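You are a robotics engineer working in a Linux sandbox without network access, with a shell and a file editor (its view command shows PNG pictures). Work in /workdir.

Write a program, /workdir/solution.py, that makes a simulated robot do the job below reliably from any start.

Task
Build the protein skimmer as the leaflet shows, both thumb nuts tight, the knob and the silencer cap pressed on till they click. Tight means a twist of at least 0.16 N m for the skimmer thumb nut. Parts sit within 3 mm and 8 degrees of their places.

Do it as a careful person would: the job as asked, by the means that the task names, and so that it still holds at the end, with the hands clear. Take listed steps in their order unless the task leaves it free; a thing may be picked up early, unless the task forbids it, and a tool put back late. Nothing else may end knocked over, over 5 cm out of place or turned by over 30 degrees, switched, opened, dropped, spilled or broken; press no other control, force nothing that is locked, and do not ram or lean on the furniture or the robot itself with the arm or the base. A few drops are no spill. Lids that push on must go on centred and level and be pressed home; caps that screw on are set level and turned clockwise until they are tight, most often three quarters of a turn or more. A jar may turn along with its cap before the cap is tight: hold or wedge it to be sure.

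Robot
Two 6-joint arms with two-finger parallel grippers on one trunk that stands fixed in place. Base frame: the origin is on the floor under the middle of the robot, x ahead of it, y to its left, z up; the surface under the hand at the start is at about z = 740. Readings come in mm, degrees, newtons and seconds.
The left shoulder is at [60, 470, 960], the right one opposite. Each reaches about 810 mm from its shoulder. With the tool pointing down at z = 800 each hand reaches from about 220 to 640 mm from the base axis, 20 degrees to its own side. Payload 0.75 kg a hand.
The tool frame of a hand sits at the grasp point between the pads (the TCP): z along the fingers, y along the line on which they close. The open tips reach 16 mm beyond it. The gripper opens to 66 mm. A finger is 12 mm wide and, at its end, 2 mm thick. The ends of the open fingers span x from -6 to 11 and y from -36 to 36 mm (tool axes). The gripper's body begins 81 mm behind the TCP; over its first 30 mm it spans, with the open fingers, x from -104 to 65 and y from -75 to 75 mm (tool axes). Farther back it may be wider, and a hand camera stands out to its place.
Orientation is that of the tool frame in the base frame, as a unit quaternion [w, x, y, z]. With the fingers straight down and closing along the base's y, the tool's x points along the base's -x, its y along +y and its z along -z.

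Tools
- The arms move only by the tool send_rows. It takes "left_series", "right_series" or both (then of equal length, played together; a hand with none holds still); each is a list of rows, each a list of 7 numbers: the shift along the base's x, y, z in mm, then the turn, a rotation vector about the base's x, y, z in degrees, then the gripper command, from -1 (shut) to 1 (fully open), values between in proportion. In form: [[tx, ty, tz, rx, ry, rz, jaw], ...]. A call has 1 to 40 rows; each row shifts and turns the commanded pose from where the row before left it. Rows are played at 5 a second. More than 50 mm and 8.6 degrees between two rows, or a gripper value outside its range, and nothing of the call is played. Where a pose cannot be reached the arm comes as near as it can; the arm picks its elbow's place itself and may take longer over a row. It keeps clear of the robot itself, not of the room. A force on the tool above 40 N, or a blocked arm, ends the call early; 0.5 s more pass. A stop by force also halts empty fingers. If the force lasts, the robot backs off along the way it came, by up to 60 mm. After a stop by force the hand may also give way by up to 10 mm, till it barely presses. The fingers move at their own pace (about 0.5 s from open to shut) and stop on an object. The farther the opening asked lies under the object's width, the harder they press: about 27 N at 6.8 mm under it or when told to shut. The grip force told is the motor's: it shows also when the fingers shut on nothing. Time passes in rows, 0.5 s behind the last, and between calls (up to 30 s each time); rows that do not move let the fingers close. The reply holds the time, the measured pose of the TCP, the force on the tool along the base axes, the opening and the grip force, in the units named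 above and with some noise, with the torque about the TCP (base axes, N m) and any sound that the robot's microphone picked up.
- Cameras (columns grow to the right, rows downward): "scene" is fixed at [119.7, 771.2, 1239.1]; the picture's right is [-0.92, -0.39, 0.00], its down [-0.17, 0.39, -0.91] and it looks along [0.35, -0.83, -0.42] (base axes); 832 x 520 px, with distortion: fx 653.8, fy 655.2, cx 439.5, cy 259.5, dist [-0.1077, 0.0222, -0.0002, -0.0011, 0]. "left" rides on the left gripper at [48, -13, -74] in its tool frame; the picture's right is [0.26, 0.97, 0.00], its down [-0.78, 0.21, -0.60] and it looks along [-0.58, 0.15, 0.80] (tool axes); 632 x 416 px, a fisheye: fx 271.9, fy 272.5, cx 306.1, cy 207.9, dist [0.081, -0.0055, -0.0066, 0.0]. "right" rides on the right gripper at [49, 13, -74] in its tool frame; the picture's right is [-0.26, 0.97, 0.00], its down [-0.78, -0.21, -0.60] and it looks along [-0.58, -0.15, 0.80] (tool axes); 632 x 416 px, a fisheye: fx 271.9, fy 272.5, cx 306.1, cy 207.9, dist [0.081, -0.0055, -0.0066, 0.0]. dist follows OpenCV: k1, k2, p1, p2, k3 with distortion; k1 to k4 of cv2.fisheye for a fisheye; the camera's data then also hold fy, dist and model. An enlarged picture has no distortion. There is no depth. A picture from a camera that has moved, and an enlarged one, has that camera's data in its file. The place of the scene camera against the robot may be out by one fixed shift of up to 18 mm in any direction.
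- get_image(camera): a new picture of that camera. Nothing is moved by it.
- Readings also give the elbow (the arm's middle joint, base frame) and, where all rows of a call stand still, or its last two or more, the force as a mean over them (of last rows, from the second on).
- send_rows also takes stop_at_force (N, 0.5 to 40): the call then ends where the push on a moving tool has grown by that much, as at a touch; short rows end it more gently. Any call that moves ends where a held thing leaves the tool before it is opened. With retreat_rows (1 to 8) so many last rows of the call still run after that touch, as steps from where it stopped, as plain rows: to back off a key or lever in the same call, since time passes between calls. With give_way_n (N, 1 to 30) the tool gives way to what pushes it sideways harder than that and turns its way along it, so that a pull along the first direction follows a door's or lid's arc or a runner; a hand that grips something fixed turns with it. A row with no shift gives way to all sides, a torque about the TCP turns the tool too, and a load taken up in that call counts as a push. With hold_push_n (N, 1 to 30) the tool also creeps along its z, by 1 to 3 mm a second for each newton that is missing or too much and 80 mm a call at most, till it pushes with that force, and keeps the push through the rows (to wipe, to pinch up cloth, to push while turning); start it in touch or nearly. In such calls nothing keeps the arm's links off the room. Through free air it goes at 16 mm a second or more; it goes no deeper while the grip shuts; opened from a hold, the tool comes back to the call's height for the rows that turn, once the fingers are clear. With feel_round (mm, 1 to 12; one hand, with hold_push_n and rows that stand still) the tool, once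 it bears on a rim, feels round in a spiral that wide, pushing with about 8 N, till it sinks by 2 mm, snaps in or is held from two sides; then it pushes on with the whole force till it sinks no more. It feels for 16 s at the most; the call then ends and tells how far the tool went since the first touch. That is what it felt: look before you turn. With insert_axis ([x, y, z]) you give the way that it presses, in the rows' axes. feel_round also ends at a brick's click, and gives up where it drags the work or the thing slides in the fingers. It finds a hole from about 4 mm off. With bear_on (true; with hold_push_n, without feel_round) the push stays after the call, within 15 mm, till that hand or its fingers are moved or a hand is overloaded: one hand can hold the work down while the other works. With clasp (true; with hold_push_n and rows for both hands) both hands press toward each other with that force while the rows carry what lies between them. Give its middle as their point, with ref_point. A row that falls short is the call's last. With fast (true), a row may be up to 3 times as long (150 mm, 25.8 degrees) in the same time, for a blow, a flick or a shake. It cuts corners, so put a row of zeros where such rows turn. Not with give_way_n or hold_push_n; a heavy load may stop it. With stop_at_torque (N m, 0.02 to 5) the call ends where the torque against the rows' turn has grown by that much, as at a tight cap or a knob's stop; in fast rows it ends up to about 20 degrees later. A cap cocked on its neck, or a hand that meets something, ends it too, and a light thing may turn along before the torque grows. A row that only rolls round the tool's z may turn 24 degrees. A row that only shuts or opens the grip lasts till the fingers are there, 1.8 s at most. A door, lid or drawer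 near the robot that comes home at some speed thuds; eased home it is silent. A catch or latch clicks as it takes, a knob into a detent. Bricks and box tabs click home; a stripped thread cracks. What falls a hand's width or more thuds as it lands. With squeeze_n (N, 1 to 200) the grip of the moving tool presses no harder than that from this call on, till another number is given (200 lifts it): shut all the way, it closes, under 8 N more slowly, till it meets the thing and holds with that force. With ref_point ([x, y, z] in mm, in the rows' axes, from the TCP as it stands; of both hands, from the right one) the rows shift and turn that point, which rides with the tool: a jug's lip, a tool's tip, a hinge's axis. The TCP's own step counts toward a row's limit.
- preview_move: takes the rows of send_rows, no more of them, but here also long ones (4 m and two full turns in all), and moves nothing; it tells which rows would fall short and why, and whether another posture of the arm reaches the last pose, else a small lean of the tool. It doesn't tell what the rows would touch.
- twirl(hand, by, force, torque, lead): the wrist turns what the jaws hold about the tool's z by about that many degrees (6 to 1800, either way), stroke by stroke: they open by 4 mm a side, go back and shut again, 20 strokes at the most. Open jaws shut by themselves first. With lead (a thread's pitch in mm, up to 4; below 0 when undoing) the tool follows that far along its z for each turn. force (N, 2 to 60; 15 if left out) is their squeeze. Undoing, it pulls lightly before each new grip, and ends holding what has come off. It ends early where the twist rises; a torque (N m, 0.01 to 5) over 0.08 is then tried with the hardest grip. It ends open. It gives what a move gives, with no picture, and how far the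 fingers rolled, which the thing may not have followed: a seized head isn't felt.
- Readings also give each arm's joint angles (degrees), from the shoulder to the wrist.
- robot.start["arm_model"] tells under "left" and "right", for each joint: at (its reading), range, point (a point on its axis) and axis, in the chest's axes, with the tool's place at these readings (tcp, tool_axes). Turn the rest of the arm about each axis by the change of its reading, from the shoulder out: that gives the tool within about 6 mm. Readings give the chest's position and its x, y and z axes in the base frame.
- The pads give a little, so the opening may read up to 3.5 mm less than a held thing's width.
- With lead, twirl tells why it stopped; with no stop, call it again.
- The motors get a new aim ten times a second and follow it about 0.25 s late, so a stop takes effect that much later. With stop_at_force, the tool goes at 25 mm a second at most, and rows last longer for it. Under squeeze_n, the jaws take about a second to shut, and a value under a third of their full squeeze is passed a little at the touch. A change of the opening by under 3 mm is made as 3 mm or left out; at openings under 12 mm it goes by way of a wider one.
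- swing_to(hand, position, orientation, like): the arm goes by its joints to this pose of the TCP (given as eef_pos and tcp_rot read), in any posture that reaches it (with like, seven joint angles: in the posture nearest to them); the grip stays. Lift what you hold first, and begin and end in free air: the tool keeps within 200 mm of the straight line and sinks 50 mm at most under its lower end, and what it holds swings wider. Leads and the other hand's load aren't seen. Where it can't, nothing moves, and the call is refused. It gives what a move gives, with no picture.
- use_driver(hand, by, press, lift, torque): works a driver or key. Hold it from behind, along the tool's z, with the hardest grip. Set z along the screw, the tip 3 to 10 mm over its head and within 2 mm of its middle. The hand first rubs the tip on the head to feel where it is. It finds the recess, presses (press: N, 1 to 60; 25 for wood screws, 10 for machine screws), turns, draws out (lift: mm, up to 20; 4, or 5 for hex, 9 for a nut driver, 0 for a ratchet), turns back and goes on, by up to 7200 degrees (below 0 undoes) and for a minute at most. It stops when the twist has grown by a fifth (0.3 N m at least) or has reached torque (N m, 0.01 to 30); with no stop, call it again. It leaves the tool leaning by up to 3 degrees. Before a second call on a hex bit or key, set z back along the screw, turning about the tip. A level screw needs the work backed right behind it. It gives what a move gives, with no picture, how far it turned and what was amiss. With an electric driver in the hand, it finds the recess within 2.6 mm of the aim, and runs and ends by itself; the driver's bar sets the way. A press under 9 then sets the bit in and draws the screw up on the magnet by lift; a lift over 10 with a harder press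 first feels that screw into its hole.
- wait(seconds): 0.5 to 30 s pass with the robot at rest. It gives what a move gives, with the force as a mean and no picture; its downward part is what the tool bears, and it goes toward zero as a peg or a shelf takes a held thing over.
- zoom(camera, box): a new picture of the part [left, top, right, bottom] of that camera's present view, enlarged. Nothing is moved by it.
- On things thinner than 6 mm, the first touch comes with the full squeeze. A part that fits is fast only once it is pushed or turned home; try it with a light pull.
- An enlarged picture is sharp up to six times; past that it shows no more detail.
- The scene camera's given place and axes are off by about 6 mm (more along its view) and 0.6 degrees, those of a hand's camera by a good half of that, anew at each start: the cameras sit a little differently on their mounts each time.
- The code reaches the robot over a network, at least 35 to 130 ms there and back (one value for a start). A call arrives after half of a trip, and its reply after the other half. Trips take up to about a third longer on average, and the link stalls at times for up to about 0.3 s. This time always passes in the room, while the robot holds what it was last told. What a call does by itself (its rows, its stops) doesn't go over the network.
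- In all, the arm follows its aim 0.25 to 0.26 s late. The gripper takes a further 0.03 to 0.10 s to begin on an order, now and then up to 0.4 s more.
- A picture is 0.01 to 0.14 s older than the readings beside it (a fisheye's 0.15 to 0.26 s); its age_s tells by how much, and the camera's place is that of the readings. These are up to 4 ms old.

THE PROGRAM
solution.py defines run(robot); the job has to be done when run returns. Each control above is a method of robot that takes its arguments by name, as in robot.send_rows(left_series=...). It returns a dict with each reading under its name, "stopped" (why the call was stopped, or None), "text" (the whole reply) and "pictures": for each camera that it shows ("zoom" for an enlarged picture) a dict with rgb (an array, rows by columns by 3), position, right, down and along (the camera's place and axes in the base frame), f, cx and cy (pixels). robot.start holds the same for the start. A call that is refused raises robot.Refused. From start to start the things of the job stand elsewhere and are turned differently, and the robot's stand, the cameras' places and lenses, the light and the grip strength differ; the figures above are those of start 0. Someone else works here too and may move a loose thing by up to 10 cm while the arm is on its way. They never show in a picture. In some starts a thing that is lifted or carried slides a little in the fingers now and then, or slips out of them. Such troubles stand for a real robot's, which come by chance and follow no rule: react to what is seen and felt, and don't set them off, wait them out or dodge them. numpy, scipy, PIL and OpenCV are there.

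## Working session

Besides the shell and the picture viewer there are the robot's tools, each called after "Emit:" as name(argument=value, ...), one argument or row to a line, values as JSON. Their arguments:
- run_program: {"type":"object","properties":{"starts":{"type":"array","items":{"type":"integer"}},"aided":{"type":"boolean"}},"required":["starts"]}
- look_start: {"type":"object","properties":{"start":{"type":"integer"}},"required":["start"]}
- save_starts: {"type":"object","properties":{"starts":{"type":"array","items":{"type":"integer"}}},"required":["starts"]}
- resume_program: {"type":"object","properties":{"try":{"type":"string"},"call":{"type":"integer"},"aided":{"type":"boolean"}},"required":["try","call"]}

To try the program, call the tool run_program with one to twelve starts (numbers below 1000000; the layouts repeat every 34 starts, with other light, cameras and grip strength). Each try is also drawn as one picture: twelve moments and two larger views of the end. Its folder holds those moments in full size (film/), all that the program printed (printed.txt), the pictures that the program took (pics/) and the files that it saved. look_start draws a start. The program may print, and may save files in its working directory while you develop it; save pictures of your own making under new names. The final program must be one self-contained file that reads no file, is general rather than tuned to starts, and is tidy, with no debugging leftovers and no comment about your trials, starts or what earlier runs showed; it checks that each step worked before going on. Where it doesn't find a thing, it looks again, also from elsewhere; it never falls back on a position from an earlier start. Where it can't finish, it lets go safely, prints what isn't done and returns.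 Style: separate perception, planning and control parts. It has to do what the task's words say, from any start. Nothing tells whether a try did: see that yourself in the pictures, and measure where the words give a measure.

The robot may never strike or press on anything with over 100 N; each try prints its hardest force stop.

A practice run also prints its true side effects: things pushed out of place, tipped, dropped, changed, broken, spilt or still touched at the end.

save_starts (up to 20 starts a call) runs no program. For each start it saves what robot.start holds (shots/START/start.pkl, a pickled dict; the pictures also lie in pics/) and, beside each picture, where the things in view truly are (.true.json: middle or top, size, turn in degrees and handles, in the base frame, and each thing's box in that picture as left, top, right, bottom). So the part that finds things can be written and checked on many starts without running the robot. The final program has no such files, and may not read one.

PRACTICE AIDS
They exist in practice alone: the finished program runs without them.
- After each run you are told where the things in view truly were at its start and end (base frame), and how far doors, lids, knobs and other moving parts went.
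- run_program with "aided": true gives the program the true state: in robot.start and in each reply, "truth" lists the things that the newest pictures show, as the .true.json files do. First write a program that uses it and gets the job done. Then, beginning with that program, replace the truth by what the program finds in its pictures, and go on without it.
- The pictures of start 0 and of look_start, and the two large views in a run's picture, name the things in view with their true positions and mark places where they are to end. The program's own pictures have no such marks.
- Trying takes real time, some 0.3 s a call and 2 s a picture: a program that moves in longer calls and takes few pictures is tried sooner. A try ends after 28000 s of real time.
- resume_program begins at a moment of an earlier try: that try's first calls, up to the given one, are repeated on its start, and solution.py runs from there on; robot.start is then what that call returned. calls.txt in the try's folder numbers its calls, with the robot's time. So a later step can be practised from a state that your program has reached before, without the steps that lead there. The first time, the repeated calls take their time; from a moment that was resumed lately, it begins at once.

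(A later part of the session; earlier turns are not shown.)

```bash
cd /workdir; cat src/c_parts.py src/f_eyes.py src/g_arm.py
```

```text
# ======================================================================
# The robot's hand and the parts of the kit, in mm; a part's origin is the middle of its underside
# ======================================================================

TABLE_Z = 740.0
PLATFORM_X, PLATFORM_Z = 195.0, 845.0

PADS = np.array([3.55, 0.0, 13.6])
HAND_BODY = [box(FINGER, *span, outlined=False) for span in (
    ((-21, 22), (-75, 75), (-104, -76)), ((-35, 35), (-45, 45), (-104, -91)), ((-35, 35), (-35, 35), (-215, -104)),
    ((-113, -35), (-24, 24), (-140, -98)))]
ARM_LINK = [rod(FINGER, 36, -25, 325, outlined=False)]


def table_top(corners):
    return [Block(TABLE, [(x, y, z) for x, y in corners for z in (TABLE_Z - 30, TABLE_Z)])]


@functools.lru_cache
def hand_camera(sign):
    return [box(FINGER, (22, 48), (-sign * 5, -sign * 22), (-94, -85), False),
            box(FINGER, (43, 68), (-sign * 1, -sign * 28), (-99, -70), False)]


@functools.lru_cache(maxsize=64)
def fingers(width):
    """The two fingers at an opening, in the tool's axes."""
    blade = (((-1.45, 8.55), (0.05, 1.7), 15.6), ((-19.3, 18.15), (4.95, 24.1), -34))
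    bulge = (((-19, 18), (5, 24), -33), ((-23, 28), (5.5, 28), -43), ((-27, 31), (5.5, 29), -52),
             ((-27, 28), (5.5, 29), -60))
    root = (((-20, 22), (4, 29), -60), ((-20, 22), (4, 29), -76))
    return [Block(FINGER, [(x, side * (width / 2 + y), z) for xs, ys, z in piece for x in xs for y in ys], piece is blade)
            for side in (1, -1) for piece in (blade, bulge, root)]


def tube(material, inner, outer, bottom, top):
    return Lathe(material, [(inner, bottom), (outer, bottom), (outer, top), (inner, top)])


def seal(inner, outer, c):
    return Lathe(BLACK, [(inner + c, 0), (outer - c, 0), (outer, c), (outer, 5 - c), (outer - c, 5), (inner + c, 5),
                         (inner, 5 - c), (inner, c)])


SHAPES = {
    "base": [
        Block(WHITE, [(sx * (89.8 - d), sy * (59.8 - d), z) for sx in (1, -1) for sy in (1, -1)
                      for d, z in ((1.9, 0), (0, 1.9), (0, 10.4), (1.6, 12))]),
        *[rod(WHITE, 6, 12, 127, (x, -10)) for x in (-66, 66)],
        *[Lathe(STEEL, [(0, 127), (3, 127), (3, 143), (1.9, 144), (0, 144)], (x, -10)) for x in (-66, 66)],
        Lathe(WHITE, [(20.75, 12), (25.2, 12), (25.2, 21.5), (23.7, 23), (22.25, 23), (20.75, 21.5)], (0, -10)),
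        Lathe(BLUE, [(5.45, 12), (10.25, 12), (10.25, 26), (8.25, 26), (5.45, 23)], (-46, 36)),
        Lathe(RED, [(8.55, 12), (13.3, 12), (13.3, 26), (11.4, 26), (8.55, 23)], (46, 36))],
    "seal board": [box(WOOD, (-97, 72), (-35.5, 35.5), (0, 8)), box(WOOD, (-76.5, -4.5), (-8, 8), (8, 17)),
                   box(WOOD, (15, 66.5), (-6, 6), (8, 17))],
    "pipe stand": [box(WOOD, (-51, 117.5), (-34.5, 34.5), (0, 8)), box(WOOD, (-46, 47), (-22, 22), (8, 40))],
    "pump": [Lathe(BLACK, [(0, 0), (19, 0), (20, 1), (20, 37), (16.4, 40), (5.95, 40), (5.95, 54.5), (4.5, 56), (0, 56)])],
    "large seal": [seal(25.87, 29.13, 0.65)],
    "bubble plate": [Lathe(RED, [(6.5, 0), (23.55, 0), (23.55, 10.5), (22.55, 11.5), (6.5, 11.5)])],
    "body tube": [tube(GLASS, 25.85, 29, 0, 110)],
    "cone plate": [
        box(RED, (-79.9, 79.9), (-35.8, 61.9), (0.1, 7.9)),
        Lathe(WHITE, [(11, 8), (29, 8), (18, 30.5), (18, 50), (15.55, 50), (14.4, 48.8), (14.4, 36), (11, 36)]),
        *[rod(RED, radius, 7, 7.92, at) for radius, at in ((3.75, (66, 0)), (3.75, (-66, 0)), (5.8, (-46, 46)),
                                                           (8.8, (46, 46)))]],
    "thumb nut": [Lathe(WHITE, [(3.4, 0), (8, 0), (8, 6), (12.55, 6), (12.55, 16), (11.5, 17), (3.4, 17)])],
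    "air pipe": [Lathe(BLUE, [(2.75, 0), (4, 0), (5, 1), (5, 144), (4, 145), (2.75, 145)])],
    "outlet pipe": [Lathe(WHITE, [(5.5, 0), (7, 0), (8, 1), (8, 149), (7, 150), (5.5, 150)])],
    "silencer": [Lathe(BLUE, [(5.4, 0), (8.9, 0), (8.9, 9.7), (15, 14.2), (15, 16), (18.5, 19.3), (18.5, 27), (15, 27),
                              (15, 35.6), (11.9, 35.6), (11.9, 16), (0, 16), (0, 12), (5.4, 12)])],
    "knob": [Lathe(BLACK, [(8.3, 0), (14.25, 0), (14.25, 11.3), (13.85, 11.8), (13.85, 15.6), (11.8, 17.7), (0, 17.7),
                           (0, 12), (8.3, 12)])],
    "foam": [Lathe(YELLOW, [(0, 0), (9.8, 0), (11.2, 1.4), (11.2, 30.5), (9.7, 32), (0, 32)])],
    "silencer cap": [Lathe(WHITE, [(15.4, 0), (18.5, 0), (18.5, 24), (16.5, 26), (0, 26), (0, 22), (15.4, 22)])],
    "neck tube": [tube(GLASS, 11.15, 14, 0, 63.6)],
    "small seal": [seal(14.55, 19.05, 0.8)],
    "collection cup": [tube(RED, 14.65, 29.05, 0, 3), tube(GLASS, 26, 29.05, 3, 59.7), tube(GLASS, 14.65, 17.3, 3, 21.7)],
    "cup lid": [Lathe(RED, [(0, 0), (23.2, 0), (25.2, 2), (25.2, 6), (30, 6), (30, 9), (29, 10), (0, 10)]),
                Lathe(WHITE, [(0, 10), (9, 10), (9, 24), (7, 26), (0, 26)])],
}

RIDERS = {"seal board": {"large seal": (-40, 0, 17), "small seal": (40, 0, 17)},
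          "pipe stand": {"outlet pipe": (-25, 0, 8), "air pipe": (25, 0, 8)}}


@functools.lru_cache
def cloud(kind):
    return surface(SHAPES[kind], 5.0)


class Grip(NamedTuple):
    """Where the pads take a part: across its middle, or across its wall at a radius."""
    height: float
    width: float
    wall: float = 0.0
    lift: float = 25.0
    pinch: float = 66.0
    centre: tuple = (0, 0)


GRIPS = {
    "base": Grip(17, 50.3, centre=(0, -10)), "large seal": Grip(4.3, 3.1, wall=27.6), "pump": Grip(30, 40),
    "bubble plate": Grip(7, 47.1), "body tube": Grip(99, 58), "cone plate": Grip(41, 36), "thumb nut": Grip(10, 25.1),
    "air pipe": Grip(136, 10, lift=52), "outlet pipe": Grip(140, 16, lift=52), "silencer": Grip(24, 37, lift=40),
    "knob": Grip(10, 28.3), "foam": Grip(26, 22.4, pinch=7), "silencer cap": Grip(17, 37), "neck tube": Grip(54, 28),
    "small seal": Grip(4.3, 4.4, wall=16.8), "collection cup": Grip(50, 58.1), "cup lid": Grip(19, 18),
}


class Step(NamedTuple):
    """A part goes to a seat in its host's axes; the gates are the heights above the seat at which it must enter."""
    part: str
    host: str
    seat: tuple
    gates: tuple
    finish: str = "set"


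LEAFLET = [
    Step("large seal", "base", (0, -10, 12), (11,), "slip on"),
    Step("pump", "base", (0, -10, 12), (11,)),
    Step("bubble plate", "pump", (0, 0, 40), (16,)),
    Step("body tube", "base", (0, -10, 17), (47, 6)),
    Step("cone plate", "base", (0, -10, 127), (17,)),
    Step("first nut", "base", (-66, -10, 135), (9,), "screw"),
    Step("second nut", "base", (66, -10, 135), (9,), "screw"),
    Step("air pipe", "base", (-46, 36, 12), (123, 14), "press"),
    Step("outlet pipe", "base", (46, 36, 12), (123, 14), "press"),
    Step("silencer", "air pipe", (0, 0, 133), (12,), "press"),
    Step("knob", "outlet pipe", (0, 0, 138), (12,), "click"),
    Step("foam", "silencer", (0, 0, 16), (19.6,)),
    Step("silencer cap", "silencer", (0, 0, 27), (21, 8.6), "click"),
    Step("neck tube", "cone plate", (0, 0, 36), (14,)),
    Step("small seal", "neck tube", (0, 0, 14), (49.6,), "slip on"),
    Step("collection cup", "neck tube", (0, 0, 19), (44.6,)),
    Step("cup lid", "collection cup", (0, 0, 53.7), (6,), "press"),
]


# ======================================================================
# Perception: cameras
# ======================================================================

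def camera_pose(data):
    U, _, V = np.linalg.svd(np.array([data["right"], data["down"], data["along"]]).T)
    return pose(data["position"], U @ V)


class Camera:
    """The fisheye camera on a hand."""

    SHARPEST_BOX = 100

    def __init__(self, robot, estimate, arm):
        self.robot, self.name, self.arm = robot, arm.side, arm
        self.lens = robot.start["pictures"][arm.side]
        self.size = np.array(self.lens["rgb"].shape[1::-1])
        self.mount = inv(arm.read_pose) @ camera_pose(self.lens)
        self.frame = Frame(estimate, arm.tool, self.mount, spreads(2.8, 2.8, 0.35, 0.35))
        on_table = self.pixels(lattice(range(260, 640, 15), range(-450, 451, 15), [TABLE_Z])).astype(int)
        columns, rows = on_table[np.all((on_table >= 0) & (on_table < self.size), axis=1)].T
        colours = self.lens["rgb"][rows, columns]
        self.table = commonest(colours[colours[:, 1] > 0.6 * np.percentile(colours[:, 1], 70)])

    def pixels(self, points):
        """Where points of the room lie in the camera's own, distorted picture."""
        seen, lens = apply(inv(self.frame.T), points), self.lens
        out = np.minimum(np.arctan2(np.linalg.norm(seen[:, :2], axis=1), seen[:, 2])[:, None], 1.3)
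        out = out * (1 + lens["dist"][0] * out ** 2 + lens["dist"][1] * out ** 4)
        return unit(seen[:, :2]) * out * lens["f"] + [lens["cx"], lens["cy"]]

    def take(self, points, margin=6):
        """An enlarged picture round some points of the room; None if they are out of view."""
        pixels = self.pixels(points)
        low, high = np.maximum(pixels.min(0) - margin, 0), np.minimum(pixels.max(0) + margin, self.size)
        if np.any(high - low < 2 * margin):
            return None
        lacking = np.maximum(self.SHARPEST_BOX - (high - low), 0) / 2
        low, high = np.maximum(low - lacking, 0), np.minimum(high + lacking, self.size)
        data = self.robot.zoom(camera=self.name, box=[int(v) for v in (*low, *high)])["pictures"]["zoom"]
        self.arm.take_pose(camera_pose(data) @ inv(self.mount), self.arm.joints.read, 0.15 * DEG)
        picture = Picture(data, self.table)
        if picture.table_share > 0.3:
            self.table = picture.table
        return picture


class Thing:
    """A part of the kit, or a stand that parts lie on."""

    def __init__(self, name, kind, estimate):
        self.name, self.kind, self.solids = name, kind, SHAPES[kind]
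        self.corners = bounds(self.solids)
        self.height = self.corners[:, 2].max()
        self.round = all(isinstance(solid, Lathe) for solid in self.solids)
        self.glassy = any(solid.material == GLASS for solid in self.solids)
        self.radius = self.corners[:, 0].max()
        on_top = [r for solid in self.solids if isinstance(solid, Lathe) for r, z in solid.a if z == self.height]
        self.rim = sum(on_top) / 2
        self.frame = Frame(estimate, None, np.eye(4), spreads())
        self.located, self.secured, self.pushes = False, False, 0

    @property
    def T(self):
        return self.frame.T

    def standing_spread(self, level):
        """How far off the pose of a thing that stands on the table may be."""
        return spreads(level, 0.1, 0.03, 0 if self.round else 0.7 * level)


class World:
    """The arms, the cameras and the things, and how pictures correct what is known of them."""

    def __init__(self, robot):
        self.estimate = estimate = Estimate()
        self.arms = [Arm(robot, side, estimate) for side in ("left", "right")]
        self.eyes = {arm: Camera(robot, estimate, arm) for arm in self.arms}
        self.things = {name: Thing(name, name, estimate) for name in SHAPES if name != "thumb nut"}
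        self.things.update({name: Thing(name, "thumb nut", estimate) for name in ("first nut", "second nut")})
        self.table = table_top(lattice((250, 750), (-500, 500)))

    def other(self, arm):
        return self.arms[arm is self.arms[0]]

    def located(self):
        return [thing for thing in self.things.values() if thing.located]

    def holder(self, thing):
        return next((arm for arm in self.arms if thing.frame.parent is arm.tool), None)

    def clicks(self):
        return sum(arm.clicks for arm in self.arms)

    def inland(self, points):
        """How far points lie inside the table's edge."""
        sides = self.table[0].planes[np.abs(self.table[0].planes[:, 2]) < 0.5]
        return -(points[:, :2] @ sides[:, :2].T + sides[:, 3]).max(1)

    def board_under(self, point):
        for board in (self.things[name] for name in RIDERS):
            if board.located and board.solids[0].distance(apply(inv(board.T), [point]) * [1, 1, 0] + EZ)[0] < 0:
                return board
        return None

    def jostle(self, thing, amount):
        """A thing may have shifted within its play, and so may all that it stands on."""
        for each in self.located():
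            if each is thing or thing.frame.hangs_on(each.frame):
                play = spreads(0.1, 0.1, 0.1, 0 if each.round else 0.1) * (amount if each is thing else 0.5)
                self.estimate.loosen(each.frame, play if each.frame.parent else each.standing_spread(0.3 * amount) * [1, 1, 0, 0, 0, 1])

    def slipped(self, arm, thing, amount):
        """A held thing may have slid or swung between the pads."""
        self.estimate.loosen(thing.frame, amount * np.array([1, 0.2, 1, 0.4 * DEG, 2 * DEG, 0.7 * DEG]), arm.T @ pose(PADS))

    def in_view(self, camera, picture, but):
        """What may hide a thing or show behind it: solids, their pose in the camera's axes, and whether that is fixed."""
        back = inv(camera.frame.T)
        placed = [(thing.solids, thing.T, not thing.frame.hangs_on(but)) for thing in self.located() if thing.frame is not but]
        for arm in self.arms:
            bodies = arm.bodies(arm.angles, None if arm.tool is but else arm.width, arm is not camera.arm)
            placed += [(solids, T, True) for solids, T in bodies]
        shown = [(self.table, back, True)]
        for solids, T, fixed in placed:
            corners = apply(back @ T, bounds(solids))
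            pixels = picture.project(corners)
            if np.any(corners[:, 2] > 0) and np.all((pixels.max(0) > 0) & (pixels.min(0) < picture.size)):
                shown.append((solids, back @ T, fixed))
        return shown

    def fit(self, camera, picture, solids, frame):
        guess, covariance = self.estimate.expected(frame, camera.frame)
        return Fit(picture, solids, guess, covariance, self.in_view(camera, picture, frame)).run()

    def accept(self, camera, fit, frame):
        """Takes a fit into the estimate, allowing for the faults of the shapes."""
        sight, girth = fit.T[:3, 3], bounds(fit.solids)[:, :2].max()
        doubt = np.diag(spreads(0.06, 0.06, 0.04, 0.04) ** 2)
        doubt[:3, :3] += np.outer(sight, sight) * max(0.007, 0.12 / girth) ** 2
        soften = np.linalg.inv(np.eye(6) + fit.information @ doubt)
        pull = fit.pull - fit.information @ twist_between(fit.guess, fit.T)
        self.estimate.observe(frame, camera.frame, fit.T, soften @ fit.information, soften @ pull)

    def picture(self, camera, points):
        if any(arm.unsettled for arm in self.arms):
            reply = camera.robot.wait(seconds=0.5)
            for arm in self.arms:
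                arm.take(reply)
                arm.unsettled = False
        return camera.take(points)

    def look(self, camera, *things, around=None, least=0.3):
        """Measures things in one new picture; gives those that were seen well."""
        if around is None:
            around = np.vstack([apply(thing.T, thing.corners) for thing in things])
        picture, seen = self.picture(camera, around), []
        for thing in things if picture is not None else ():
            fit = self.fit(camera, picture, thing.solids, thing.frame)
            if fit.quality > least and fit.count > 30:
                self.accept(camera, fit, thing.frame)
                seen.append(thing)
        return seen

    def look_at_fingers(self, arm):
        camera = self.eyes[arm]
        picture = self.picture(camera, apply(arm.T, [[4, -40, 16], [4, 40, 16], [-10, 0, -10]]))
        fit = self.fit(camera, picture, fingers(arm.width), arm.tool)
        if fit.quality > 0.4:
            self.accept(camera, fit, arm.tool)


# ======================================================================
# Control: one soft arm
# ======================================================================

class Trouble(Exception):
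    """A step did not go as planned."""


class Stopped(Trouble):
    """The robot ended a move early."""


class Arm:
    """Moves a tool to true poses, making up for the sag and friction of the joints."""

    OPEN = 66.0
    STIFFNESS = np.array([43, 265, 227, 10.4, 37, 10.4]) * 1000
    PLAY = spreads(0.25, 0.25, 0.06, 0.1)

    def __init__(self, robot, side, estimate):
        self.robot, self.side, self.estimate = robot, side, estimate
        self.sign = 1 if side == "left" else -1
        self.origin = np.round(np.add(robot.start["chest position"], robot.start["arm_model"][side]["point"][1]))
        self.shoulder = Frame(estimate, None, pose(self.origin + 4 * EX), spreads(3, 1.5, 0.3, 0.3))
        self.joints = Joints(estimate, self.shoulder)
        self.tool = Frame(estimate, self.joints, np.eye(4), self.PLAY)
        self.opening, self.push, self.extra_sag = self.OPEN, 0.0, np.zeros(6)
        self.clicks = 0
        self.take(robot.start)
        self.last_aim, self.command, self.unsettled = self.joints.read, forward(self.joints.read), False

    @property
    def T(self):
        return self.tool.T

    @property
    def angles(self):
        return self.joints.angles

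    def bodies(self, q, width=OPEN, with_camera=True):
        """The solids of the hand and the links at some joint angles, with their poses; no width leaves out the fingers."""
        joints = apply(self.shoulder.T, chain(q)[0])
        hand = HAND_BODY + hand_camera(self.sign) * with_camera + ([] if width is None else fingers(width))
        links = [(ARM_LINK, pose(a, turn_onto(EZ, unit(b - a)))) for a, b in zip(joints[1:3], joints[2:4])]
        return [(hand, self.pose_at(q)), *links]

    def take(self, reply):
        """Notes the readings of a reply."""
        self.text, self.stopped = reply["text"], reply["stopped"]
        self.clicks += any(sound in (reply.get("heard") or "") for sound in ("snap", "click"))
        self.width = reply[f"{self.side}_grip_width"]
        self.force = np.array(reply[f"{self.side}_force"])
        self.torque = np.array(reply[f"{self.side}_ft_torque"])
        q = np.radians(np.delete(reply[f"{self.side}_joint angles"], 2))
        q[[0, 3, 5]] *= -self.sign
        self.read_pose = pose(reply[f"{self.side}_eef_pos"], from_quaternion(reply[f"{self.side}_tcp_rot"]))
        self.take_pose(self.read_pose, q, 0.035 * DEG)

    def take_pose(self, T, q, spread):
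        """Sharpens joint angles by a read pose of the tool."""
        weights = 1 / spreads(0.07, 0.07, 0.04, 0.04)
        A = np.vstack([jacobian(q) * weights[:, None], np.eye(6) / spread])
        b = np.concatenate([twist_between(forward(q), shifted(T, -self.origin)) * weights, np.zeros(6)])
        q = q + np.linalg.lstsq(A, b, rcond=None)[0]
        self.estimate.fade(self.tool, 0.96 * math.exp(-norm(q - self.joints.read) / 0.3), self.PLAY)
        self.joints.read = q
        self.joints.correct()

    def solve(self, T, limits=True):
        """The true joint angles for a true pose of the tool, or None."""
        return inverse(inv(self.shoulder.T) @ T @ inv(self.tool.local), limits)

    def pose_at(self, q):
        return self.shoulder.T @ forward(q) @ self.tool.local

    def azimuth(self, point):
        return math.atan2(point[1] - self.origin[1], point[0] - self.origin[0])

    def sag(self, q):
        return np.radians([0, 0.17, 0.16, 1.0, 0.5, 0]) * weight_torques(q) + self.extra_sag

    def friction(self, q):
        return np.radians([0.26, 0.11 * max(weight_torques(q)[1], 4), 0.48, 0.17, 0.12, 0.18])

    def aim(self, q, coming_from):
        """What the motors must be told so that the joints come to rest at true angles."""
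        return q - self.joints.offsets - self.sag(q) + self.friction(q) * np.tanh((q - coming_from) / (0.02 * DEG))

    def send(self, aims, **options):
        """Plays motor aims as rows, rounded as the robot rounds them, adding rows where aims lie too far apart."""
        rows, jaw = [], float(np.clip(2 * self.opening / self.OPEN - 1, -1, 1))
        for aim in aims:
            target = forward(aim)
            step = twist_between(self.command, target)
            for left in range(int(max(norm(step[:3]) / 49, norm(step[3:]) / (8.5 * DEG))) + 1, 0, -1):
                row = twist_between(self.command, target) / left / spreads(1, 1, 1, 1)
                row = [*row[:3].round(1).tolist(), *row[3:].round(2).tolist()]
                self.command = nudged(self.command, row * spreads(1, 1, 1, 1))
                rows.append([*row, jaw])
        self.last_aim, self.unsettled = aims[-1], True
        for first in range(0, len(rows), 40):
            self.take(self.robot.send_rows(**{f"{self.side}_series": rows[first:first + 40]}, **options))
            if self.stopped or "out of reach" in self.text:
                why = self.stopped or f"the {self.side} arm fell short"
                self.anchor()
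                raise Stopped(why)

    def anchor(self):
        """Tells the arm outright to stay where it is, so that the pose that rows count from is known."""
        self.last_aim, self.push, self.unsettled = self.aim(self.angles, self.angles), 0.0, True
        self.command = forward(self.last_aim)
        self.take(self.robot.swing_to(hand=self.side, position=(self.command[:3, 3] + self.origin).tolist(),
                                      orientation=[float(v) for v in to_quaternion(self.command[:3, :3])]))

    def follow(self, path, push=0.0, **options):
        """Goes through true joint angles, one to a row; to push down, each joint is bent as far as that force bends it."""
        pushes = np.linspace(self.push, push, len(path) + 1)[1:]
        self.push = push
        self.send([self.aim(q, before) - force * jacobian(q)[2] / self.STIFFNESS
                   for before, q, force in zip([self.angles, *path], path, pushes)], **options)

    def rest(self, seconds=0.5):
        self.take(self.robot.wait(seconds=seconds))

    def swing(self, *stations):
        """Goes through joint angles by the joints, easing into the last."""
        path = []
        for a, b in zip([self.angles, *stations], stations):
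            for count in range(int(np.abs(b - a).max() / (9 * DEG)) + 1, 80):
                poses = [forward(a + (b - a) * k / count) for k in range(count + 1)]
                steps = np.array([twist_between(A, B) for A, B in zip(poses, poses[1:])]) / spreads(42, 42, 7.6, 7.6)
                if np.linalg.norm(steps.reshape(-1, 3), axis=1).max() < 1:
                    break
            path += [a + (b - a) * (k + 1) / count for k in range(count)]
        before = [self.angles, *path][-2]
        self.extra_sag = 0.5 * self.extra_sag
        self.follow(path[:-1] + [before + (path[-1] - before) * share for share in (0.65, 0.93, 1)])

    def straight(self, start, end, step):
        """Joint angles along a straight line between two poses of the tool."""
        twist = twist_between(start, end)
        count = int(max(norm(twist[:3]) / step, norm(twist[3:]) / (7 * DEG))) + 1
        path = [self.solve(nudged(start, twist * (k + 1) / count), limits=False) for k in range(count)]
        if any(q is None for q in path):
            raise Trouble(f"the {self.side} arm cannot reach along its way")
        return path

    def move(self, T, step=15.0, **options):
        self.follow(self.straight(self.T, T, step), **options)

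    def settle(self, T, level=0.5, height=1.0, tries=9):
        """Corrects the tool's place until the readings put it at a pose."""
        for count in range(tries):
            miss = twist_between(self.T, T)
            if max(norm(miss[:2]) / level, abs(miss[2]) / height) < 1 + 0.12 * count:
                return
            self.move(T)
            if min(norm(miss[:3]), norm(twist_between(self.T, T)[:3])) > 5:
                self.relax()
                raise Trouble(f"the {self.side} hand met something")
            error = np.clip(self.angles - self.solve(T, limits=False), -DEG, DEG)
            self.extra_sag = 0.95 * self.extra_sag + (0.2 + 0.25 * np.abs(error) / DEG) * error

    def grip(self, opening, **options):
        """Opens or shuts the fingers while the arm stays."""
        self.opening = opening
        self.send([self.last_aim], **options)

    def relax(self):
        """Takes the strain out of the joints where they are."""
        self.follow([self.angles] * 2)
```

```bash
cd /workdir; cat src/h_plan.py src/f_find.py; cat exp/common.py exp/full.py tools/mk.sh tools/rs.sh
```

```text
# ======================================================================
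# Planning: clearance, ways through the air, grasps and places
# ======================================================================

SPINS = np.radians(np.arange(0, 360, 15))
LEANS = np.radians([0, 10, -10, 20, -20, 28, -28, 35, -35, 41, 46, 52])


def beyond(value, limit, scale):
    """A cost that grows with the square of how far a value lies past a limit."""
    return max((value - limit) / scale, 0.0) ** 2


class Obstacles:
    """Points to keep clear of."""

    def __init__(self, clouds):
        self.points = np.vstack([np.zeros((0, 3)), *clouds])

    @classmethod
    def of_things(cls, placed):
        return cls(apply(T, cloud(thing.kind)) for thing, T in placed)

    @classmethod
    def of_arm(cls, arm, *postures):
        return cls(apply(T, surface(solids, 22.0)) for q in postures for solids, T in arm.bodies(q))

    def near(self, point, radius):
        return Obstacles([self.points[np.linalg.norm(self.points[:, :2] - point[:2], axis=1) < radius]])

    def gap(self, solids, T, enough):
        """The distance to some solids at a pose, if it is less than enough."""
        lowest = apply(T, bounds(solids))[:, 2].min()
        x, y, z = points = apply(inv(T), self.points[self.points[:, 2] > lowest - enough]).T.copy()
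        for solid in solids:
            low, high = solid.low - max(enough, 0), solid.high + max(enough, 0)
            near = (z > low[2]) & (z < high[2]) & (x > low[0]) & (x < high[0]) & (y > low[1]) & (y < high[1])
            if near.any():
                enough = min(enough, solid.distance(points[:, near].T).min())
        return enough


def height_over_table(solids, T):
    """How far blocks stay from the table, and from the platform that the arms stand on."""
    x, _, z = apply(T, np.vstack([solid.corners for solid in solids])).T
    return np.minimum(z - TABLE_Z, np.maximum(x - PLATFORM_X, z - PLATFORM_Z)).min()


def posture_cost(q):
    """Low where the elbow is bent, the wrist is far from straight and no joint is near its end."""
    if q is None:
        return math.inf
    _, _, elbow, twist, pitch, roll = q / DEG
    return beyond(elbow, 52, -18) + beyond(pitch, 35, -14) + (twist / 75) ** 2 + 0.5 * (roll / 150) ** 4


def grasp(thing, spin, lean, side=1):
    """The tool's pose in a part's axes."""
    grip, R = GRIPS[thing.kind], tool_axes(spin, lean)
    return pose([*grip.centre, grip.height] + side * grip.wall * R[:, 1] - R @ PADS, R)


def touch(thing, spin, lean):
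    """The tool's pose in a part's axes with the fingertips resting on its top."""
    R = tool_axes(spin, lean)
    return pose(thing.height * EZ - R @ (PADS + [5 * np.sign(lean), 0, 2]), R)


def touch_width(thing):
    return 2 * thing.rim - 1.7


def open_width(thing):
    return min(GRIPS[thing.kind].width + 12, Arm.OPEN)


def approach_height(thing, T, tool):
    """How far the tool must rise from a grasp till the fingertips are well above the part."""
    return apply(T, thing.corners)[:, 2].max() - apply(tool, PADS)[2] + 24


def home_posture(arm):
    return arm.solve(pose([250, 380 * arm.sign, 1030], tool_axes(-0.4 * arm.sign)))


class Carry(NamedTuple):
    """An arm takes a part by a grasp and sets it at a pose."""
    cost: float = math.inf
    arm: Arm = None
    grasp: np.ndarray = None
    goal: np.ndarray = None


class Planner:
    def __init__(self, world):
        self.world = world
        self.reserved = []

    def standing(self, *but):
        """The things that stand in the room, with their poses."""
        return [(thing, thing.T) for thing in self.world.located()
                if thing not in but and not any(thing.frame.hangs_on(arm.tool) for arm in self.world.arms)]

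    def way(self, arm, goal):
        """Joint angles to pass on the lowest free way to a posture, or None."""
        things = Obstacles.of_things(self.standing())
        other = self.world.other(arm)
        neighbour = Obstacles.of_arm(other, other.angles)
        held = [thing for thing in self.world.located() if thing.frame.parent is arm.tool]

        def gap(q):
            bodies = arm.bodies(q, max(arm.opening, arm.width))
            floor = height_over_table(*bodies[0]) + 8
            for thing in held:
                bodies.append((thing.solids, arm.pose_at(q) @ thing.frame.local))
                floor = min(floor, apply(bodies[-1][1], thing.corners)[:, 2].min() - TABLE_Z + 8)
            return min(floor, *(min(things.gap(*body, 22), neighbour.gap(*body, 50) - 28) for body in bodies))

        def free(stations, margin):
            for a, b in zip([start, *stations], stations):
                for share in np.linspace(0, 1, int(np.abs(b - a) @ [520, 350, 250, 200, 200, 110] / 18) + 2)[1:]:
                    q = a + (b - a) * share
                    allowed = min(near - 2 + 0.05 * norm(forward(q)[:3, 3] - point) for point, near in ends)
                    if gap(q) < min(margin, allowed):
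                        return False
            return True

        start = arm.angles
        ends = [(forward(q)[:3, 3], gap(q)) for q in (start, goal)]
        lowest = min(point[2] for point, _ in ends)
        for margin in (20, 12, 6, 2):
            if free([goal], margin):
                return [goal]
            for detour, rise in itertools.product((False, True), range(40, 440, 45)):
                middle = (climb(home_posture(arm), lowest + rise) or [home_posture(arm)])[-1:] * detour
                stations = climb(start, lowest + rise) + middle + climb(goal, lowest + rise)[::-1] + [goal]
                if free(stations, margin):
                    return stations
        return None

    def grasp_costs(self, arm, thing, T, grasps, rise, obstacles, bound, opening=None):
        """For each grasp of a part at a pose, the cost of coming to it from above."""
        hand, tips = HAND_BODY + hand_camera(arm.sign), fingers(opening or open_width(thing))
        itself = Obstacles.of_things([(thing, T)])
        costs = np.full(len(grasps), math.inf)
        for k, G in enumerate(grasps):
            tool = T @ G
            cost = posture_cost(arm.solve(tool))
            if cost >= bound[k] or min(height_over_table(tips, tool) - 1.2, height_over_table(hand, tool) - 6) < 0:
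                continue
            top = max(rise, approach_height(thing, T, tool))
            cost = max(cost, 0.7 * posture_cost(arm.solve(raised(tool, top + 8))))
            gap = 14.0
            for up in np.linspace(4, top, 3) if cost < bound[k] else ():
                at = raised(tool, up)
                gap = obstacles.gap(tips, at, obstacles.gap(hand, at, gap + 4) - 4)
                if gap < 2.5 or itself.gap(tips, at, 3) < 1.5 or itself.gap(hand, at, 8) < 7:
                    break
            else:
                costs[k] = cost + beyond(gap, 14, -7)
        return costs

    def carry(self, thing, start, goal, rise=0.0, leans=LEANS, bound=math.inf, placed=None):
        """The best way for one arm to take a part from one pose to another."""
        everything = Obstacles.of_things(self.standing(thing) if placed is None else placed)
        here, there = (everything.near(T[:3, 3], 260) for T in (start, goal))
        best, lift = Carry(bound), GRIPS[thing.kind].lift
        for lean, arm, side in itertools.product(leans, self.world.arms, (1, -1) if GRIPS[thing.kind].wall else (1,)):
            own = (lean / (28 * DEG)) ** 2 + 0.3 * (lean < 0)
            if own >= best.cost:
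                continue
            grasps = [grasp(thing, spin, lean, side) for spin in SPINS]
            taking = own + self.grasp_costs(arm, thing, start, grasps, lift, here, np.full(len(SPINS), best.cost - own))
            first = np.full(len(SPINS), taking.argmin()) if thing.round else np.arange(len(SPINS))
            if taking.min() >= best.cost:
                continue
            left = np.where(np.isinf(taking[first]), 0, min(best.cost, 1e9) - taking[first])
            total = taking[first] + self.grasp_costs(arm, thing, goal, grasps, rise, there, left)
            k = total.argmin()
            if total[k] < best.cost:
                best = Carry(total[k], arm, grasps[first[k]], spun(goal, SPINS[k] - SPINS[first[k]]))
        return best if best.arm else Carry()

    def push(self, thing, goal):
        """The best way to push a part down to a pose with the fingertips, one of them on its higher side."""
        obstacles, best = Obstacles.of_things(self.standing(thing)).near(goal[:3, 3], 260), Carry()
        for lean, arm in itertools.product(LEANS[:7], self.world.arms):
            touches = [touch(thing, spin, lean) for spin in np.radians(np.arange(0, 360, 5))]
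            own = (lean / (7 * DEG)) ** 2 + np.array([
                norm(twist_between(arm.T, goal @ G) / spreads(300, 300, 180, 180))
                + (np.cross(thing.T[:3, 2], (goal @ G)[:3, 1])[2] / (3 * DEG)) ** 2 for G in touches])
            costs = own + self.grasp_costs(arm, thing, goal, touches, thing.T[2, 3] - goal[2, 3] + 24, obstacles,
                                           best.cost - own, touch_width(thing) + 5)
            if costs.min() < best.cost:
                best = Carry(costs.min(), arm, touches[costs.argmin()], goal)
        return best

    def crowded(self, arm, poses):
        """Whether the other arm is too near for the tool to go to some poses."""
        other = self.world.other(arm)
        neighbour = Obstacles.of_arm(other, other.angles)
        postures = [arm.solve(T, limits=False) for T in poses]
        return any(neighbour.gap(*body, 45) < 45 for q in postures if q is not None for body in arm.bodies(q))

    def free_places(self, thing):
        """Poses on the table at which a part would stand clear of everything, the handiest first."""
        taken = np.vstack([apply(T, cloud(other.kind))[::3, :2] for other, T in self.standing(thing)])
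        radius = np.linalg.norm(cloud(thing.kind)[:, :2], axis=1).max()
        spots = lattice(np.arange(270, 600, 20), np.arange(-480, 481, 20)).astype(float)
        room = cKDTree(taken).query(spots)[0] - radius
        for other, T in self.reserved:
            room = np.minimum(room, cKDTree(apply(T, cloud(other.kind))[:, :2]).query(spots)[0] - radius - 35)
        reach = np.min([np.linalg.norm(spots - arm.origin[:2], axis=1) for arm in self.world.arms], axis=0)
        cost = np.abs(reach - 470) / 100 + np.linalg.norm(spots - thing.T[:2, 3], axis=1) / 300 + 2 * ramp(room, 50, 10)
        cost[(room < 12) | (self.world.inland(spots) < radius + 20)] = math.inf
        while cost.min() < math.inf:
            spot = spots[cost.argmin()]
            cost[np.linalg.norm(spots - spot, axis=1) < 55] = math.inf
            for turn in (0,) if thing.round else (0, 1, -1, 2):
                yield pose([*spot, TABLE_Z], rot_z(yaw_of(thing.T) + turn * math.pi / 2))

    def aside(self, thing):
        """A carry of a part to a free place."""
        best = Carry()
        for count, place in enumerate(self.free_places(thing)):
            best = min(best, self.carry(thing, thing.T, place, bound=best.cost), key=lambda carry: carry.cost)
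            if best.cost < 1 + 0.5 * count:
                break
        return best

    def route(self, thing, goal, rise=0.0, leans=LEANS):
        """The carries that bring a part to a pose: one, or two with a new grasp on the table between them."""
        direct = self.carry(thing, thing.T, goal, rise, leans)
        best, bound = [direct] if direct.arm else [], direct.cost - 3
        for count, place in enumerate(self.free_places(thing)):
            if bound < 1.5 + 0.4 * count:
                break
            second = self.carry(thing, place, goal, rise, leans, bound)
            first = self.carry(thing, thing.T, place, bound=bound - second.cost) if second.arm else second
            if first.arm:
                best, bound = [first, second], first.cost + second.cost
        return best

    def in_the_way(self, T):
        """The things that would stand too near the base at a pose."""
        plate, near = SHAPES["base"][0], []
        for thing, at in self.standing(self.world.things["base"]):
            points = apply(inv(T) @ at, cloud(thing.kind)[::4]) * [1, 1, 0] + 6 * EZ
            roomy = thing.round and thing.kind not in ("pump", "bubble plate", "body tube")
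            if thing.frame.parent is None and plate.distance(points).min() < (35 if roomy else 14):
                near.append(thing)
        return near

    def work_place(self):
        """A pose for the base at which both arms reach it well and the nuts can be turned from straight above."""
        base, plate = self.world.things["base"], self.world.things["cone plate"]
        shoulders = np.array([arm.origin[:2] for arm in self.world.arms])
        poses = [pose([x, y, TABLE_Z], rot_z(yaw)) for x, y, yaw in lattice(range(290, 420, 15), range(-120, 121, 20), SPINS[::2])]
        ranked = []
        for T in [base.T] + poses:
            studs = apply(T, [step.seat for step in LEAFLET if step.finish == "screw"])
            reach = np.linalg.norm(studs[:, None, :2] - shoulders, axis=2)
            if reach.min(1).max() < 565 and self.world.inland(apply(T, base.corners)).min() > 0:
                near = self.in_the_way(T)
                if all(thing.round for thing in near):
                    cost = beyond(reach.mean(0).max(), 530, 35) + beyond(reach.min(1).max(), 520, 30) + len(near)
                    ranked.append((cost, T, near))
        best, bound = None, math.inf
        for count, (cost, T, near) in enumerate(sorted(ranked, key=lambda entry: entry[0])):
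            if cost + 0.15 * count >= bound:
                break
            if not np.allclose(T, base.T):
                cost += 1 + 0.5 * min(self.carry(base, base.T, T, placed=self.standing(base, *near)).cost, 30)
            if cost < bound:
                placed = self.standing(base, plate, *near) + [(base, T)]
                cost += 0.5 * min(self.carry(plate, plate.T, T @ pose((0, -10, 127)), 35, placed=placed).cost, 10)
            if cost < bound:
                best, bound = T, cost
        return best

    def viewpoints(self, arm, point, clear_of=(), distances=(230, 280, 340), hidden_by=(), radius=25.0):
        """Postures from which a hand's camera sees a point from the side, the best first."""
        things = Obstacles.of_things(self.standing())
        other = self.world.other(arm)
        neighbour = Obstacles.of_arm(other, *(clear_of or [other.angles]))
        placed = [(thing.solids, T) for thing, T in self.standing()] + list(hidden_by)
        ranked = []
        for distance, around, elevation in itertools.product(distances, range(-60, 61, 20), (22, 35, 50)):
            q = view_posture(arm, point, distance, arm.azimuth(point) + around * DEG, elevation * DEG)
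            if q is None:
                continue
            bodies = arm.bodies(q, Arm.OPEN)
            if height_over_table(*bodies[0]) < 40 or any(things.gap(*body, 25) < 25 or neighbour.gap(*body, 60) < 60
< truncated lines 296-312 >
...wrist[2], 480)
        wrist[:2] *= min(1, math.sqrt(599 ** 2 - wrist[2] ** 2) / norm(wrist[:2]))
        higher = inverse(pose(wrist + T[:3, 2] * HAND, T[:3, :3]), limits=False)
        higher[5] = q[5] + wrap(higher[5] - q[5])
        stations.append(np.clip(higher, JOINT_LOW, JOINT_HIGH))
    return stations


def view_posture(arm, point, distance, azimuth, elevation, roll=0.0, squint=0.6):
    """Joint angles at which the hand's camera sees a point, squinting toward the gap between the fingers; or None."""
    sight = rot_z(azimuth) @ rot_y(elevation) @ EX
    R = tool_axes(azimuth, 0, roll)
    R = turn_onto(R @ unit([-squint, 0.27 * squint * arm.sign, 1]), sight) @ R
    return arm.solve(pose(point - sight * distance - R @ [48, -13 * arm.sign, -74], R))


def overlook(arm, point, distance=370.0, around=0.0, roll=0.0):
    """Joint angles at which the hand's camera looks steeply down at a point, or None."""
    views = [(view_posture(arm, point, distance, arm.azimuth(point) + around, elevation * DEG, roll, 0.35), elevation)
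             for elevation in range(50, 90, 5)]
    return min(views, key=lambda view: posture_cost(view[0]) + ((view[1] - 68) / 15) ** 2)[0]


# ======================================================================
# Perception: finding things anywhere on the table
# ======================================================================

class View:
    """A picture that is kept, with its camera's pose and the part of it that the fingers leave free."""

    def __init__(self, camera, picture):
        self.picture, self.back = picture, inv(camera.frame.T)
        self.fingers = (fingers(camera.arm.width), self.back @ camera.arm.T, True)
        self.free = np.pad(np.ones(picture.size[::-1] - 6, np.float32), 3)
        self.free = self.without(apply(camera.arm.T, blade.corners) for blade in self.fingers[0][::3])

    def without(self, bodies):
        """The free pixels that none of some bodies covers; each is given by points of the room."""
        free = self.free.copy()
        for points in bodies:
            seen = apply(self.back, points)
            if seen[:, 2].min() > 5:
                hull = cv2.convexHull(self.picture.project(seen).astype(np.int32))
                cv2.polylines(cv2.fillConvexPoly(free, hull, 0), [hull], True, 0, 7)
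        return free

    def evidence(self):
        """For each material, how much each pixel looks like a thing made of it; glass shows as thin bluish lines."""
        image = self.picture.level(1.0)
        like = likeness(image)
        evidence = (like + 1 - like[..., TABLE, None]) / 2
        blueness = np.log(image + 0.03) @ np.array([-0.5, -0.5, 1], np.float32)
        lines = cv2.morphologyEx(blueness, cv2.MORPH_TOPHAT, np.ones((21, 21)))
        evidence[..., GLASS] = ramp(lines, 0.015, 0.07) * ramp(image.min(-1), 0.25, 0.4)
        evidence[..., TABLE] = like[..., TABLE]
        return (255 * evidence).astype(np.uint8)


class Chart:
    """Views laid over one another as a map from above."""

    CELL = 1.5
    CORNER, CELLS = np.array([150.0, -720.0]), (480, 960)

    def __init__(self, world, views):
        self.world, self.views = world, views

    def layer(self, material, height, known=()):
        """The mean evidence for a material at a height over the table, leaving out what known things cover."""
        plane = np.array([[self.CELL, 0, self.CORNER[0]], [0, self.CELL, self.CORNER[1]], [0, 0, TABLE_Z + height], [0, 0, 1]])
        total, count = np.zeros((2, *self.CELLS[::-1]), np.float32)
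        bodies = [apply(thing.T, solid.surface(10.0)) for thing in known for solid in thing.solids]
        for view in self.views:
            f, (cx, cy) = view.picture.f, view.picture.centre
            onto = np.array([[f, 0, cx], [0, f, cy], [0, 0, 1]]) @ view.back[:3] @ plane
            free = view.without(bodies)
            for sums, image in ((total, view.evidence[..., material] * free / 255), (count, free)):
                sums += cv2.warpPerspective(image, onto, self.CELLS, flags=cv2.INTER_LINEAR | cv2.WARP_INVERSE_MAP)
        return total / np.maximum(count, 1)

    def table(self):
        """As much of the table top as has been seen."""
        green = cv2.erode((self.layer(TABLE, 0) > 0.7).astype(np.uint8), np.ones((5, 5)))
        largest = max(cv2.findContours(green, cv2.RETR_EXTERNAL, cv2.CHAIN_APPROX_SIMPLE)[0], key=cv2.contourArea)
        return table_top(cv2.approxPolyDP(cv2.convexHull(largest), 3, True)[:, 0] * self.CELL + self.CORNER)

    def guesses(self, thing, most=4):
        """Poses, clear of all that is located, at which the chart looks most like a thing seen from above."""
        body = thing.solids[0]
        height = body.a[body.a[:, 0] > 0.9 * body.radius, 1].max() if thing.round else body.high[2]
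        known = [other for other in self.world.located() if other.kind not in RIDERS or body.material in (WOOD, GLASS)]
        layer = self.layer(body.material, height, known)
        on_table = ramp(cv2.blur(self.layer(TABLE, 0), (31, 31)), 0.2, 0.6) if body.material == GLASS else 1
        half = int(np.linalg.norm(thing.corners[:, :2], axis=1).max() / self.CELL) + 8
        cells = lattice([height], *[np.arange(-half, half + 1) * self.CELL] * 2)[:, ::-1]
        peaks = []
        for yaw in [0] if thing.round else np.radians(np.arange(0, 360, 6)):
            gap = body.distance(cells @ rot_z(yaw) - EZ).reshape(2 * half + 1, -1)
            inside, around = gap < 0, (gap > 1.5) & (gap < 9)
            match = cv2.filter2D(layer, -1, inside / inside.sum() - around / around.sum()) * on_table
            for _ in range(most):
                _, value, _, cell = cv2.minMaxLoc(match)
                peaks.append((value, pose([*np.multiply(cell, self.CELL) + self.CORNER, TABLE_Z], rot_z(yaw))))
                cv2.circle(match, cell, 20, -1, -1)
        guesses = []
        for value, T in sorted(peaks, key=lambda peak: -peak[0]):
            if value > 0.15 and all(norm(twist_between(T, other) / spreads(30, 30, 60, 60)) > 1 for _, other in guesses):
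                guesses.append((value, T))
        return guesses[:most]

    def test(self, solids, T, spread):
        """Fits a shape in the views that show it best; gives how well it suits them, and its mean pose."""
        shown = []
        for view in self.views:
            pixels = view.picture.project(apply(view.back @ T, surface(solids, 12.0)))
            free = view.free[tuple(pixels[view.picture.contains(pixels)].astype(int).T[::-1])]
            shown.append(free.sum() / len(pixels) + 0.01 * view.picture.f / norm((view.back @ T)[:3, 3]))
        qualities, twists = [], []
        for k in np.argsort(shown)[::-1][:3]:
            if shown[k] > max(0.5, max(shown) - 0.25):
                view = self.views[k]
                axes = both_parts(view.back[:3, :3])
                others = [(thing.solids, view.back @ thing.T, True) for thing in self.world.located()
                          if norm((thing.T - T)[:2, 3]) < 200]
                fit = Fit(view.picture, solids, view.back @ T, axes * spread ** 2 @ axes.T,
                          [(self.world.table, view.back, True), view.fingers, *others]).run()
                qualities.append(fit.quality + 1e-6)
                twists.append(twist_between(T, inv(view.back) @ fit.T))
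        if not qualities:
            return 0.0, T
        return np.mean(qualities), nudged(T, np.average(twists, 0, np.square(qualities)) * [1, 1, 0, 0, 0, 1])

    def find(self, thing):
        """Locates a thing that stands upright on the table or on a board, if the views show it."""
        riders = {self.world.things[name]: at for name, at in RIDERS.get(thing.kind, {}).items()}
        solids = thing.solids + [Lathe(solid.material, solid.a + [0, at[2]], at) for rider, at in riders.items()
                                 for solid in rider.solids]
        best, estimate = 0.47 if thing.glassy else 0.62, self.world.estimate
        found = None
        for match, T in self.guesses(thing):
            board = self.world.board_under(T[:3, 3]) if thing.round else None
            quality, T = self.test(solids, raised(T, 8 * bool(board)), spreads(2.5, 1, 0.2, 0 if thing.round else 2.5))
            log('  guess', thing.name, '%.2f/%.2f' % (quality, match), T[:3, 3], '%.0f' % (yaw_of(T) / DEG))  #D
            if quality + 0.3 * match > best:
                best, found = quality + 0.3 * match, (T, board)
        if found:
            estimate.put(thing.frame, None, found[0], thing.standing_spread(3))
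            estimate.attach(thing.frame, found[1] and found[1].frame)
            thing.located = True
            for rider, at in riders.items():
                estimate.put(rider.frame, thing.frame, pose(at), spreads(1.5, 0.2, 0.5, 0))
                rider.located = True

import pickle, time, os, traceback
np.set_printoptions(precision=2, suppress=True, linewidth=200)
U6=spreads(1,1,1,1)
DBG=dict(n=0,t=0,f=None,keep=True)
def log(*a):
    if DBG['f'] is None: DBG['f']=open('dbg.txt','w')
    print('%d %.0f|'%(DBG['n'],DBG['t']),*a,file=DBG['f'],flush=True)
class Rec:
    def __init__(s, robot):
        s.r=robot; s.start=robot.start; s.Refused=robot.Refused; s.log=[]; s.n=0; s.tag=None
        s.log.append(dict(n=0,call='start',kw={},rep=dict(robot.start),tag=None))
    def __getattr__(s,name):
        if name.startswith('__'): raise AttributeError(name)
        f=getattr(s.r,name)
        def g(**kw):
            s.n+=1
            r=f(**kw); DBG['n']=s.n; DBG['t']=r.get('time',DBG['t']); rep=dict(r)
            rep['pictures']={c:{k:(v if k!='rgb' else cv2.imencode('.jpg',v,[1,95,7,0x111111])[1]) for k,v in p.items()} for c,p in r.get('pictures',{}).items()}
            odd=[l for l in r['text'].split('\n') if not l.startswith(('time','left_','right_','chest','truth','Picture','picture','stops so far')) and 'joints allow' not in l]
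            if odd and name!='zoom': log('   TEXT',name,' / '.join(odd)[:500])
            s.log.append(dict(n=s.n,call=name,kw=kw,rep=rep,tag=s.tag)); return r
        return g
    def save(s): pickle.dump(s.log,open('log.pkl','wb')); pickle.dump(FITS,open('fits.pkl','wb'))
def draw(pic,solids,T,others=(),im=None,text=None,up=1):
    if im is None: im=cv2.resize(np.ascontiguousarray(pic.rgb[...,::-1]),None,fx=up,fy=up,interpolation=cv2.INTER_CUBIC)
    o=Outline(pic,solids,T,list(others),1.0,700)
    for p,c in zip(pic.project(apply(T,o.points)),o.contour):
        cv2.circle(im,tuple(int(v) for v in np.round(((p+.5)*up-.5)*16)),14,(255,0,255) if c else (0,255,255),-1,16,4)
    if text: cv2.putText(im,text,(5,22),0,.7,(0,255,0),2)
    return im
FITS=[]
def watch():
    os.makedirs('fits',exist_ok=True); plain=World.fit
    def fit(w,camera,picture,solids,frame):
        f=plain(w,camera,picture,solids,frame); name=([t.name for t in w.things.values() if t.frame is frame]+['fingers'])[0]
        d=both_parts(camera.frame.T[:3,:3])@twist_between(f.guess,f.T)/U6
        log('   fit',camera.name,name,'q%.2f n%d'%(f.quality,f.count),d.round(1))
        K={id(v):k for k,v in SHAPES.items()}
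        FITS.append(dict(n=DBG['n'],cam=camera.name,name=name,T=f.T,G=f.guess,cov=f.covariance,C=camera.frame.T,q=f.quality,table=picture.table,others=[(K.get(id(s)) or [(b.material,b.corners) for b in s],T) for s,T,_ in f.others if s is not ARM_LINK]))
        picture.im=draw(picture,solids,f.T,[o[:2] for o in f.others],getattr(picture,'im',None)); picture.k=getattr(picture,'k',0)+1
        cv2.putText(picture.im,'%d %s %.2f'%(DBG['n'],name,f.quality),(5,24*picture.k),0,.8,(0,255,0),2)
        cv2.imwrite('fits/%04d.jpg'%DBG['n'],picture.im); return f
    World.fit=fit; follow=Arm.follow
    def fol(a,path,**k):
        before=[a.angles,*path][-2]; follow(a,path,**k); a.robot.log[-1].update(side=a.side,want=path[-1]-a.joints.offsets,d=path[-1]-before,aim=a.last_aim,got=a.joints.read,rows=len(path))
    Arm.follow=fol
def run(robot):
    rec=Rec(robot); watch()
    try: main(rec)
    except BaseException: log(traceback.format_exc()); raise SystemExit(1)
    finally: rec.save()
NAMES={'skimmer base':'base','skimmer pump':'pump','air silencer':'silencer','silencer foam':'foam','skimmer thumb nut':'first nut','skimmer thumb nut2':'second nut'}
def truth(r):
    d={}
    for t in r['truth']:
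        n=t['name']
        while n in d: n+='2'
        d[n]=t
    return d
def cheat(w,start):
    tr={NAMES.get(n,n):t for n,t in truth(start).items()}; T={}
    for n,t in tr.items(): T[n]=pose([*t['centre'][:2],t['foot_top_z'][0]],rot_z(t['yaw']*DEG))
    T['cone plate']=T['cone plate']@pose([0,-13,0]); T['seal board']=T['large seal']@pose([40,0,-17]); T['pipe stand']=T['outlet pipe']@pose([25,0,-8])
    if abs(T['base'][0,3]-405)<3: T['knob']=pose([521,-364,740]); T['silencer cap']=pose([387,-469.5,740])
    w.table=table_top(lattice((215 if 'knob' in T else 253,800),(-560,560)))
    for n in T:
        t=w.things[n]; t.located=True; w.estimate.put(t.frame,None,T[n],spreads(1 if n=='base' else 2,.1,.02,0 if t.round else 1))
def checkpoint(w,name):
    F=w.estimate.frames; r=w.arms[0].robot
    pickle.dump(dict(start=r.start,P=w.estimate.P,frames=[(None if f.parent is None else F.index(f.parent),f.local) for f in F],table=w.table[0].corners[::2,:2],loc={n:(t.located,t.secured,F.index(t.frame)) for n,t in w.things.items()},
      arms=[(a.joints.read,a.joints.offsets,a.opening,a.extra_sag,a.last_aim,a.command) for a in w.arms],tables=[c.table for c in w.eyes.values()],n=r.n),open('ck_%d.pkl'%r.n,'wb')); log('CHECKPOINT',name)
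def restore(r,run,n):
    d=pickle.load(open(f'/workdir/runs/{run}/ck_{n}.pkl','rb')); old(d); now=r.start; r.start=d['start']; w=World(r); F=w.estimate.frames; w.estimate.P=d['P']; w.table=table_top(d['table']) if 'table' in d else table_top(lattice((d['edge'],760),(-680,680))); r.n=DBG['n']=d['n']
    for f,(p,l) in zip(F,d['frames']): f.parent=None if p is None else F[p]; f.local=l
    for n,t in w.things.items(): t.located,t.secured,k=d['loc'][n]; t.frame=F[k]
    for a,v in zip(w.arms,d['arms']):
        a.joints.read,a.joints.offsets,a.opening,a.extra_sag,a.last_aim,a.command=v
        if now: a.take(now)
    for c,t in zip(w.eyes.values(),d['tables']): c.table=t
    return w
def old(d):
    if 'edge' in d:
        del d['frames'][6]; d['frames']=[(p if p is None or p<6 else p-1,l) for p,l in d['frames']]; k=np.r_[0:36,42:len(d['P'])]; d['P']=d['P'][np.ix_(k,k)]; del d['tables'][0]
        d['loc']={n:(v,False,8+i) for i,(n,v) in enumerate(d['loc'].items())}
def main(r):
    w=World(r); J=Job(w)
    try: J.run(); log('ALL DONE')
    except Trouble as t: log('GAVE UP',t)
    J.park()
cd /workdir; cat src/*.py exp/common.py "$@" > solution.py
# usage: rs.sh RUN CALL FIRST LAST
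cd /workdir; echo "RUN,CALL,FIRST,LAST='$1',$2,$3,$4" > /tmp/args.py; sh tools/mk.sh /tmp/args.py exp/r.py
```

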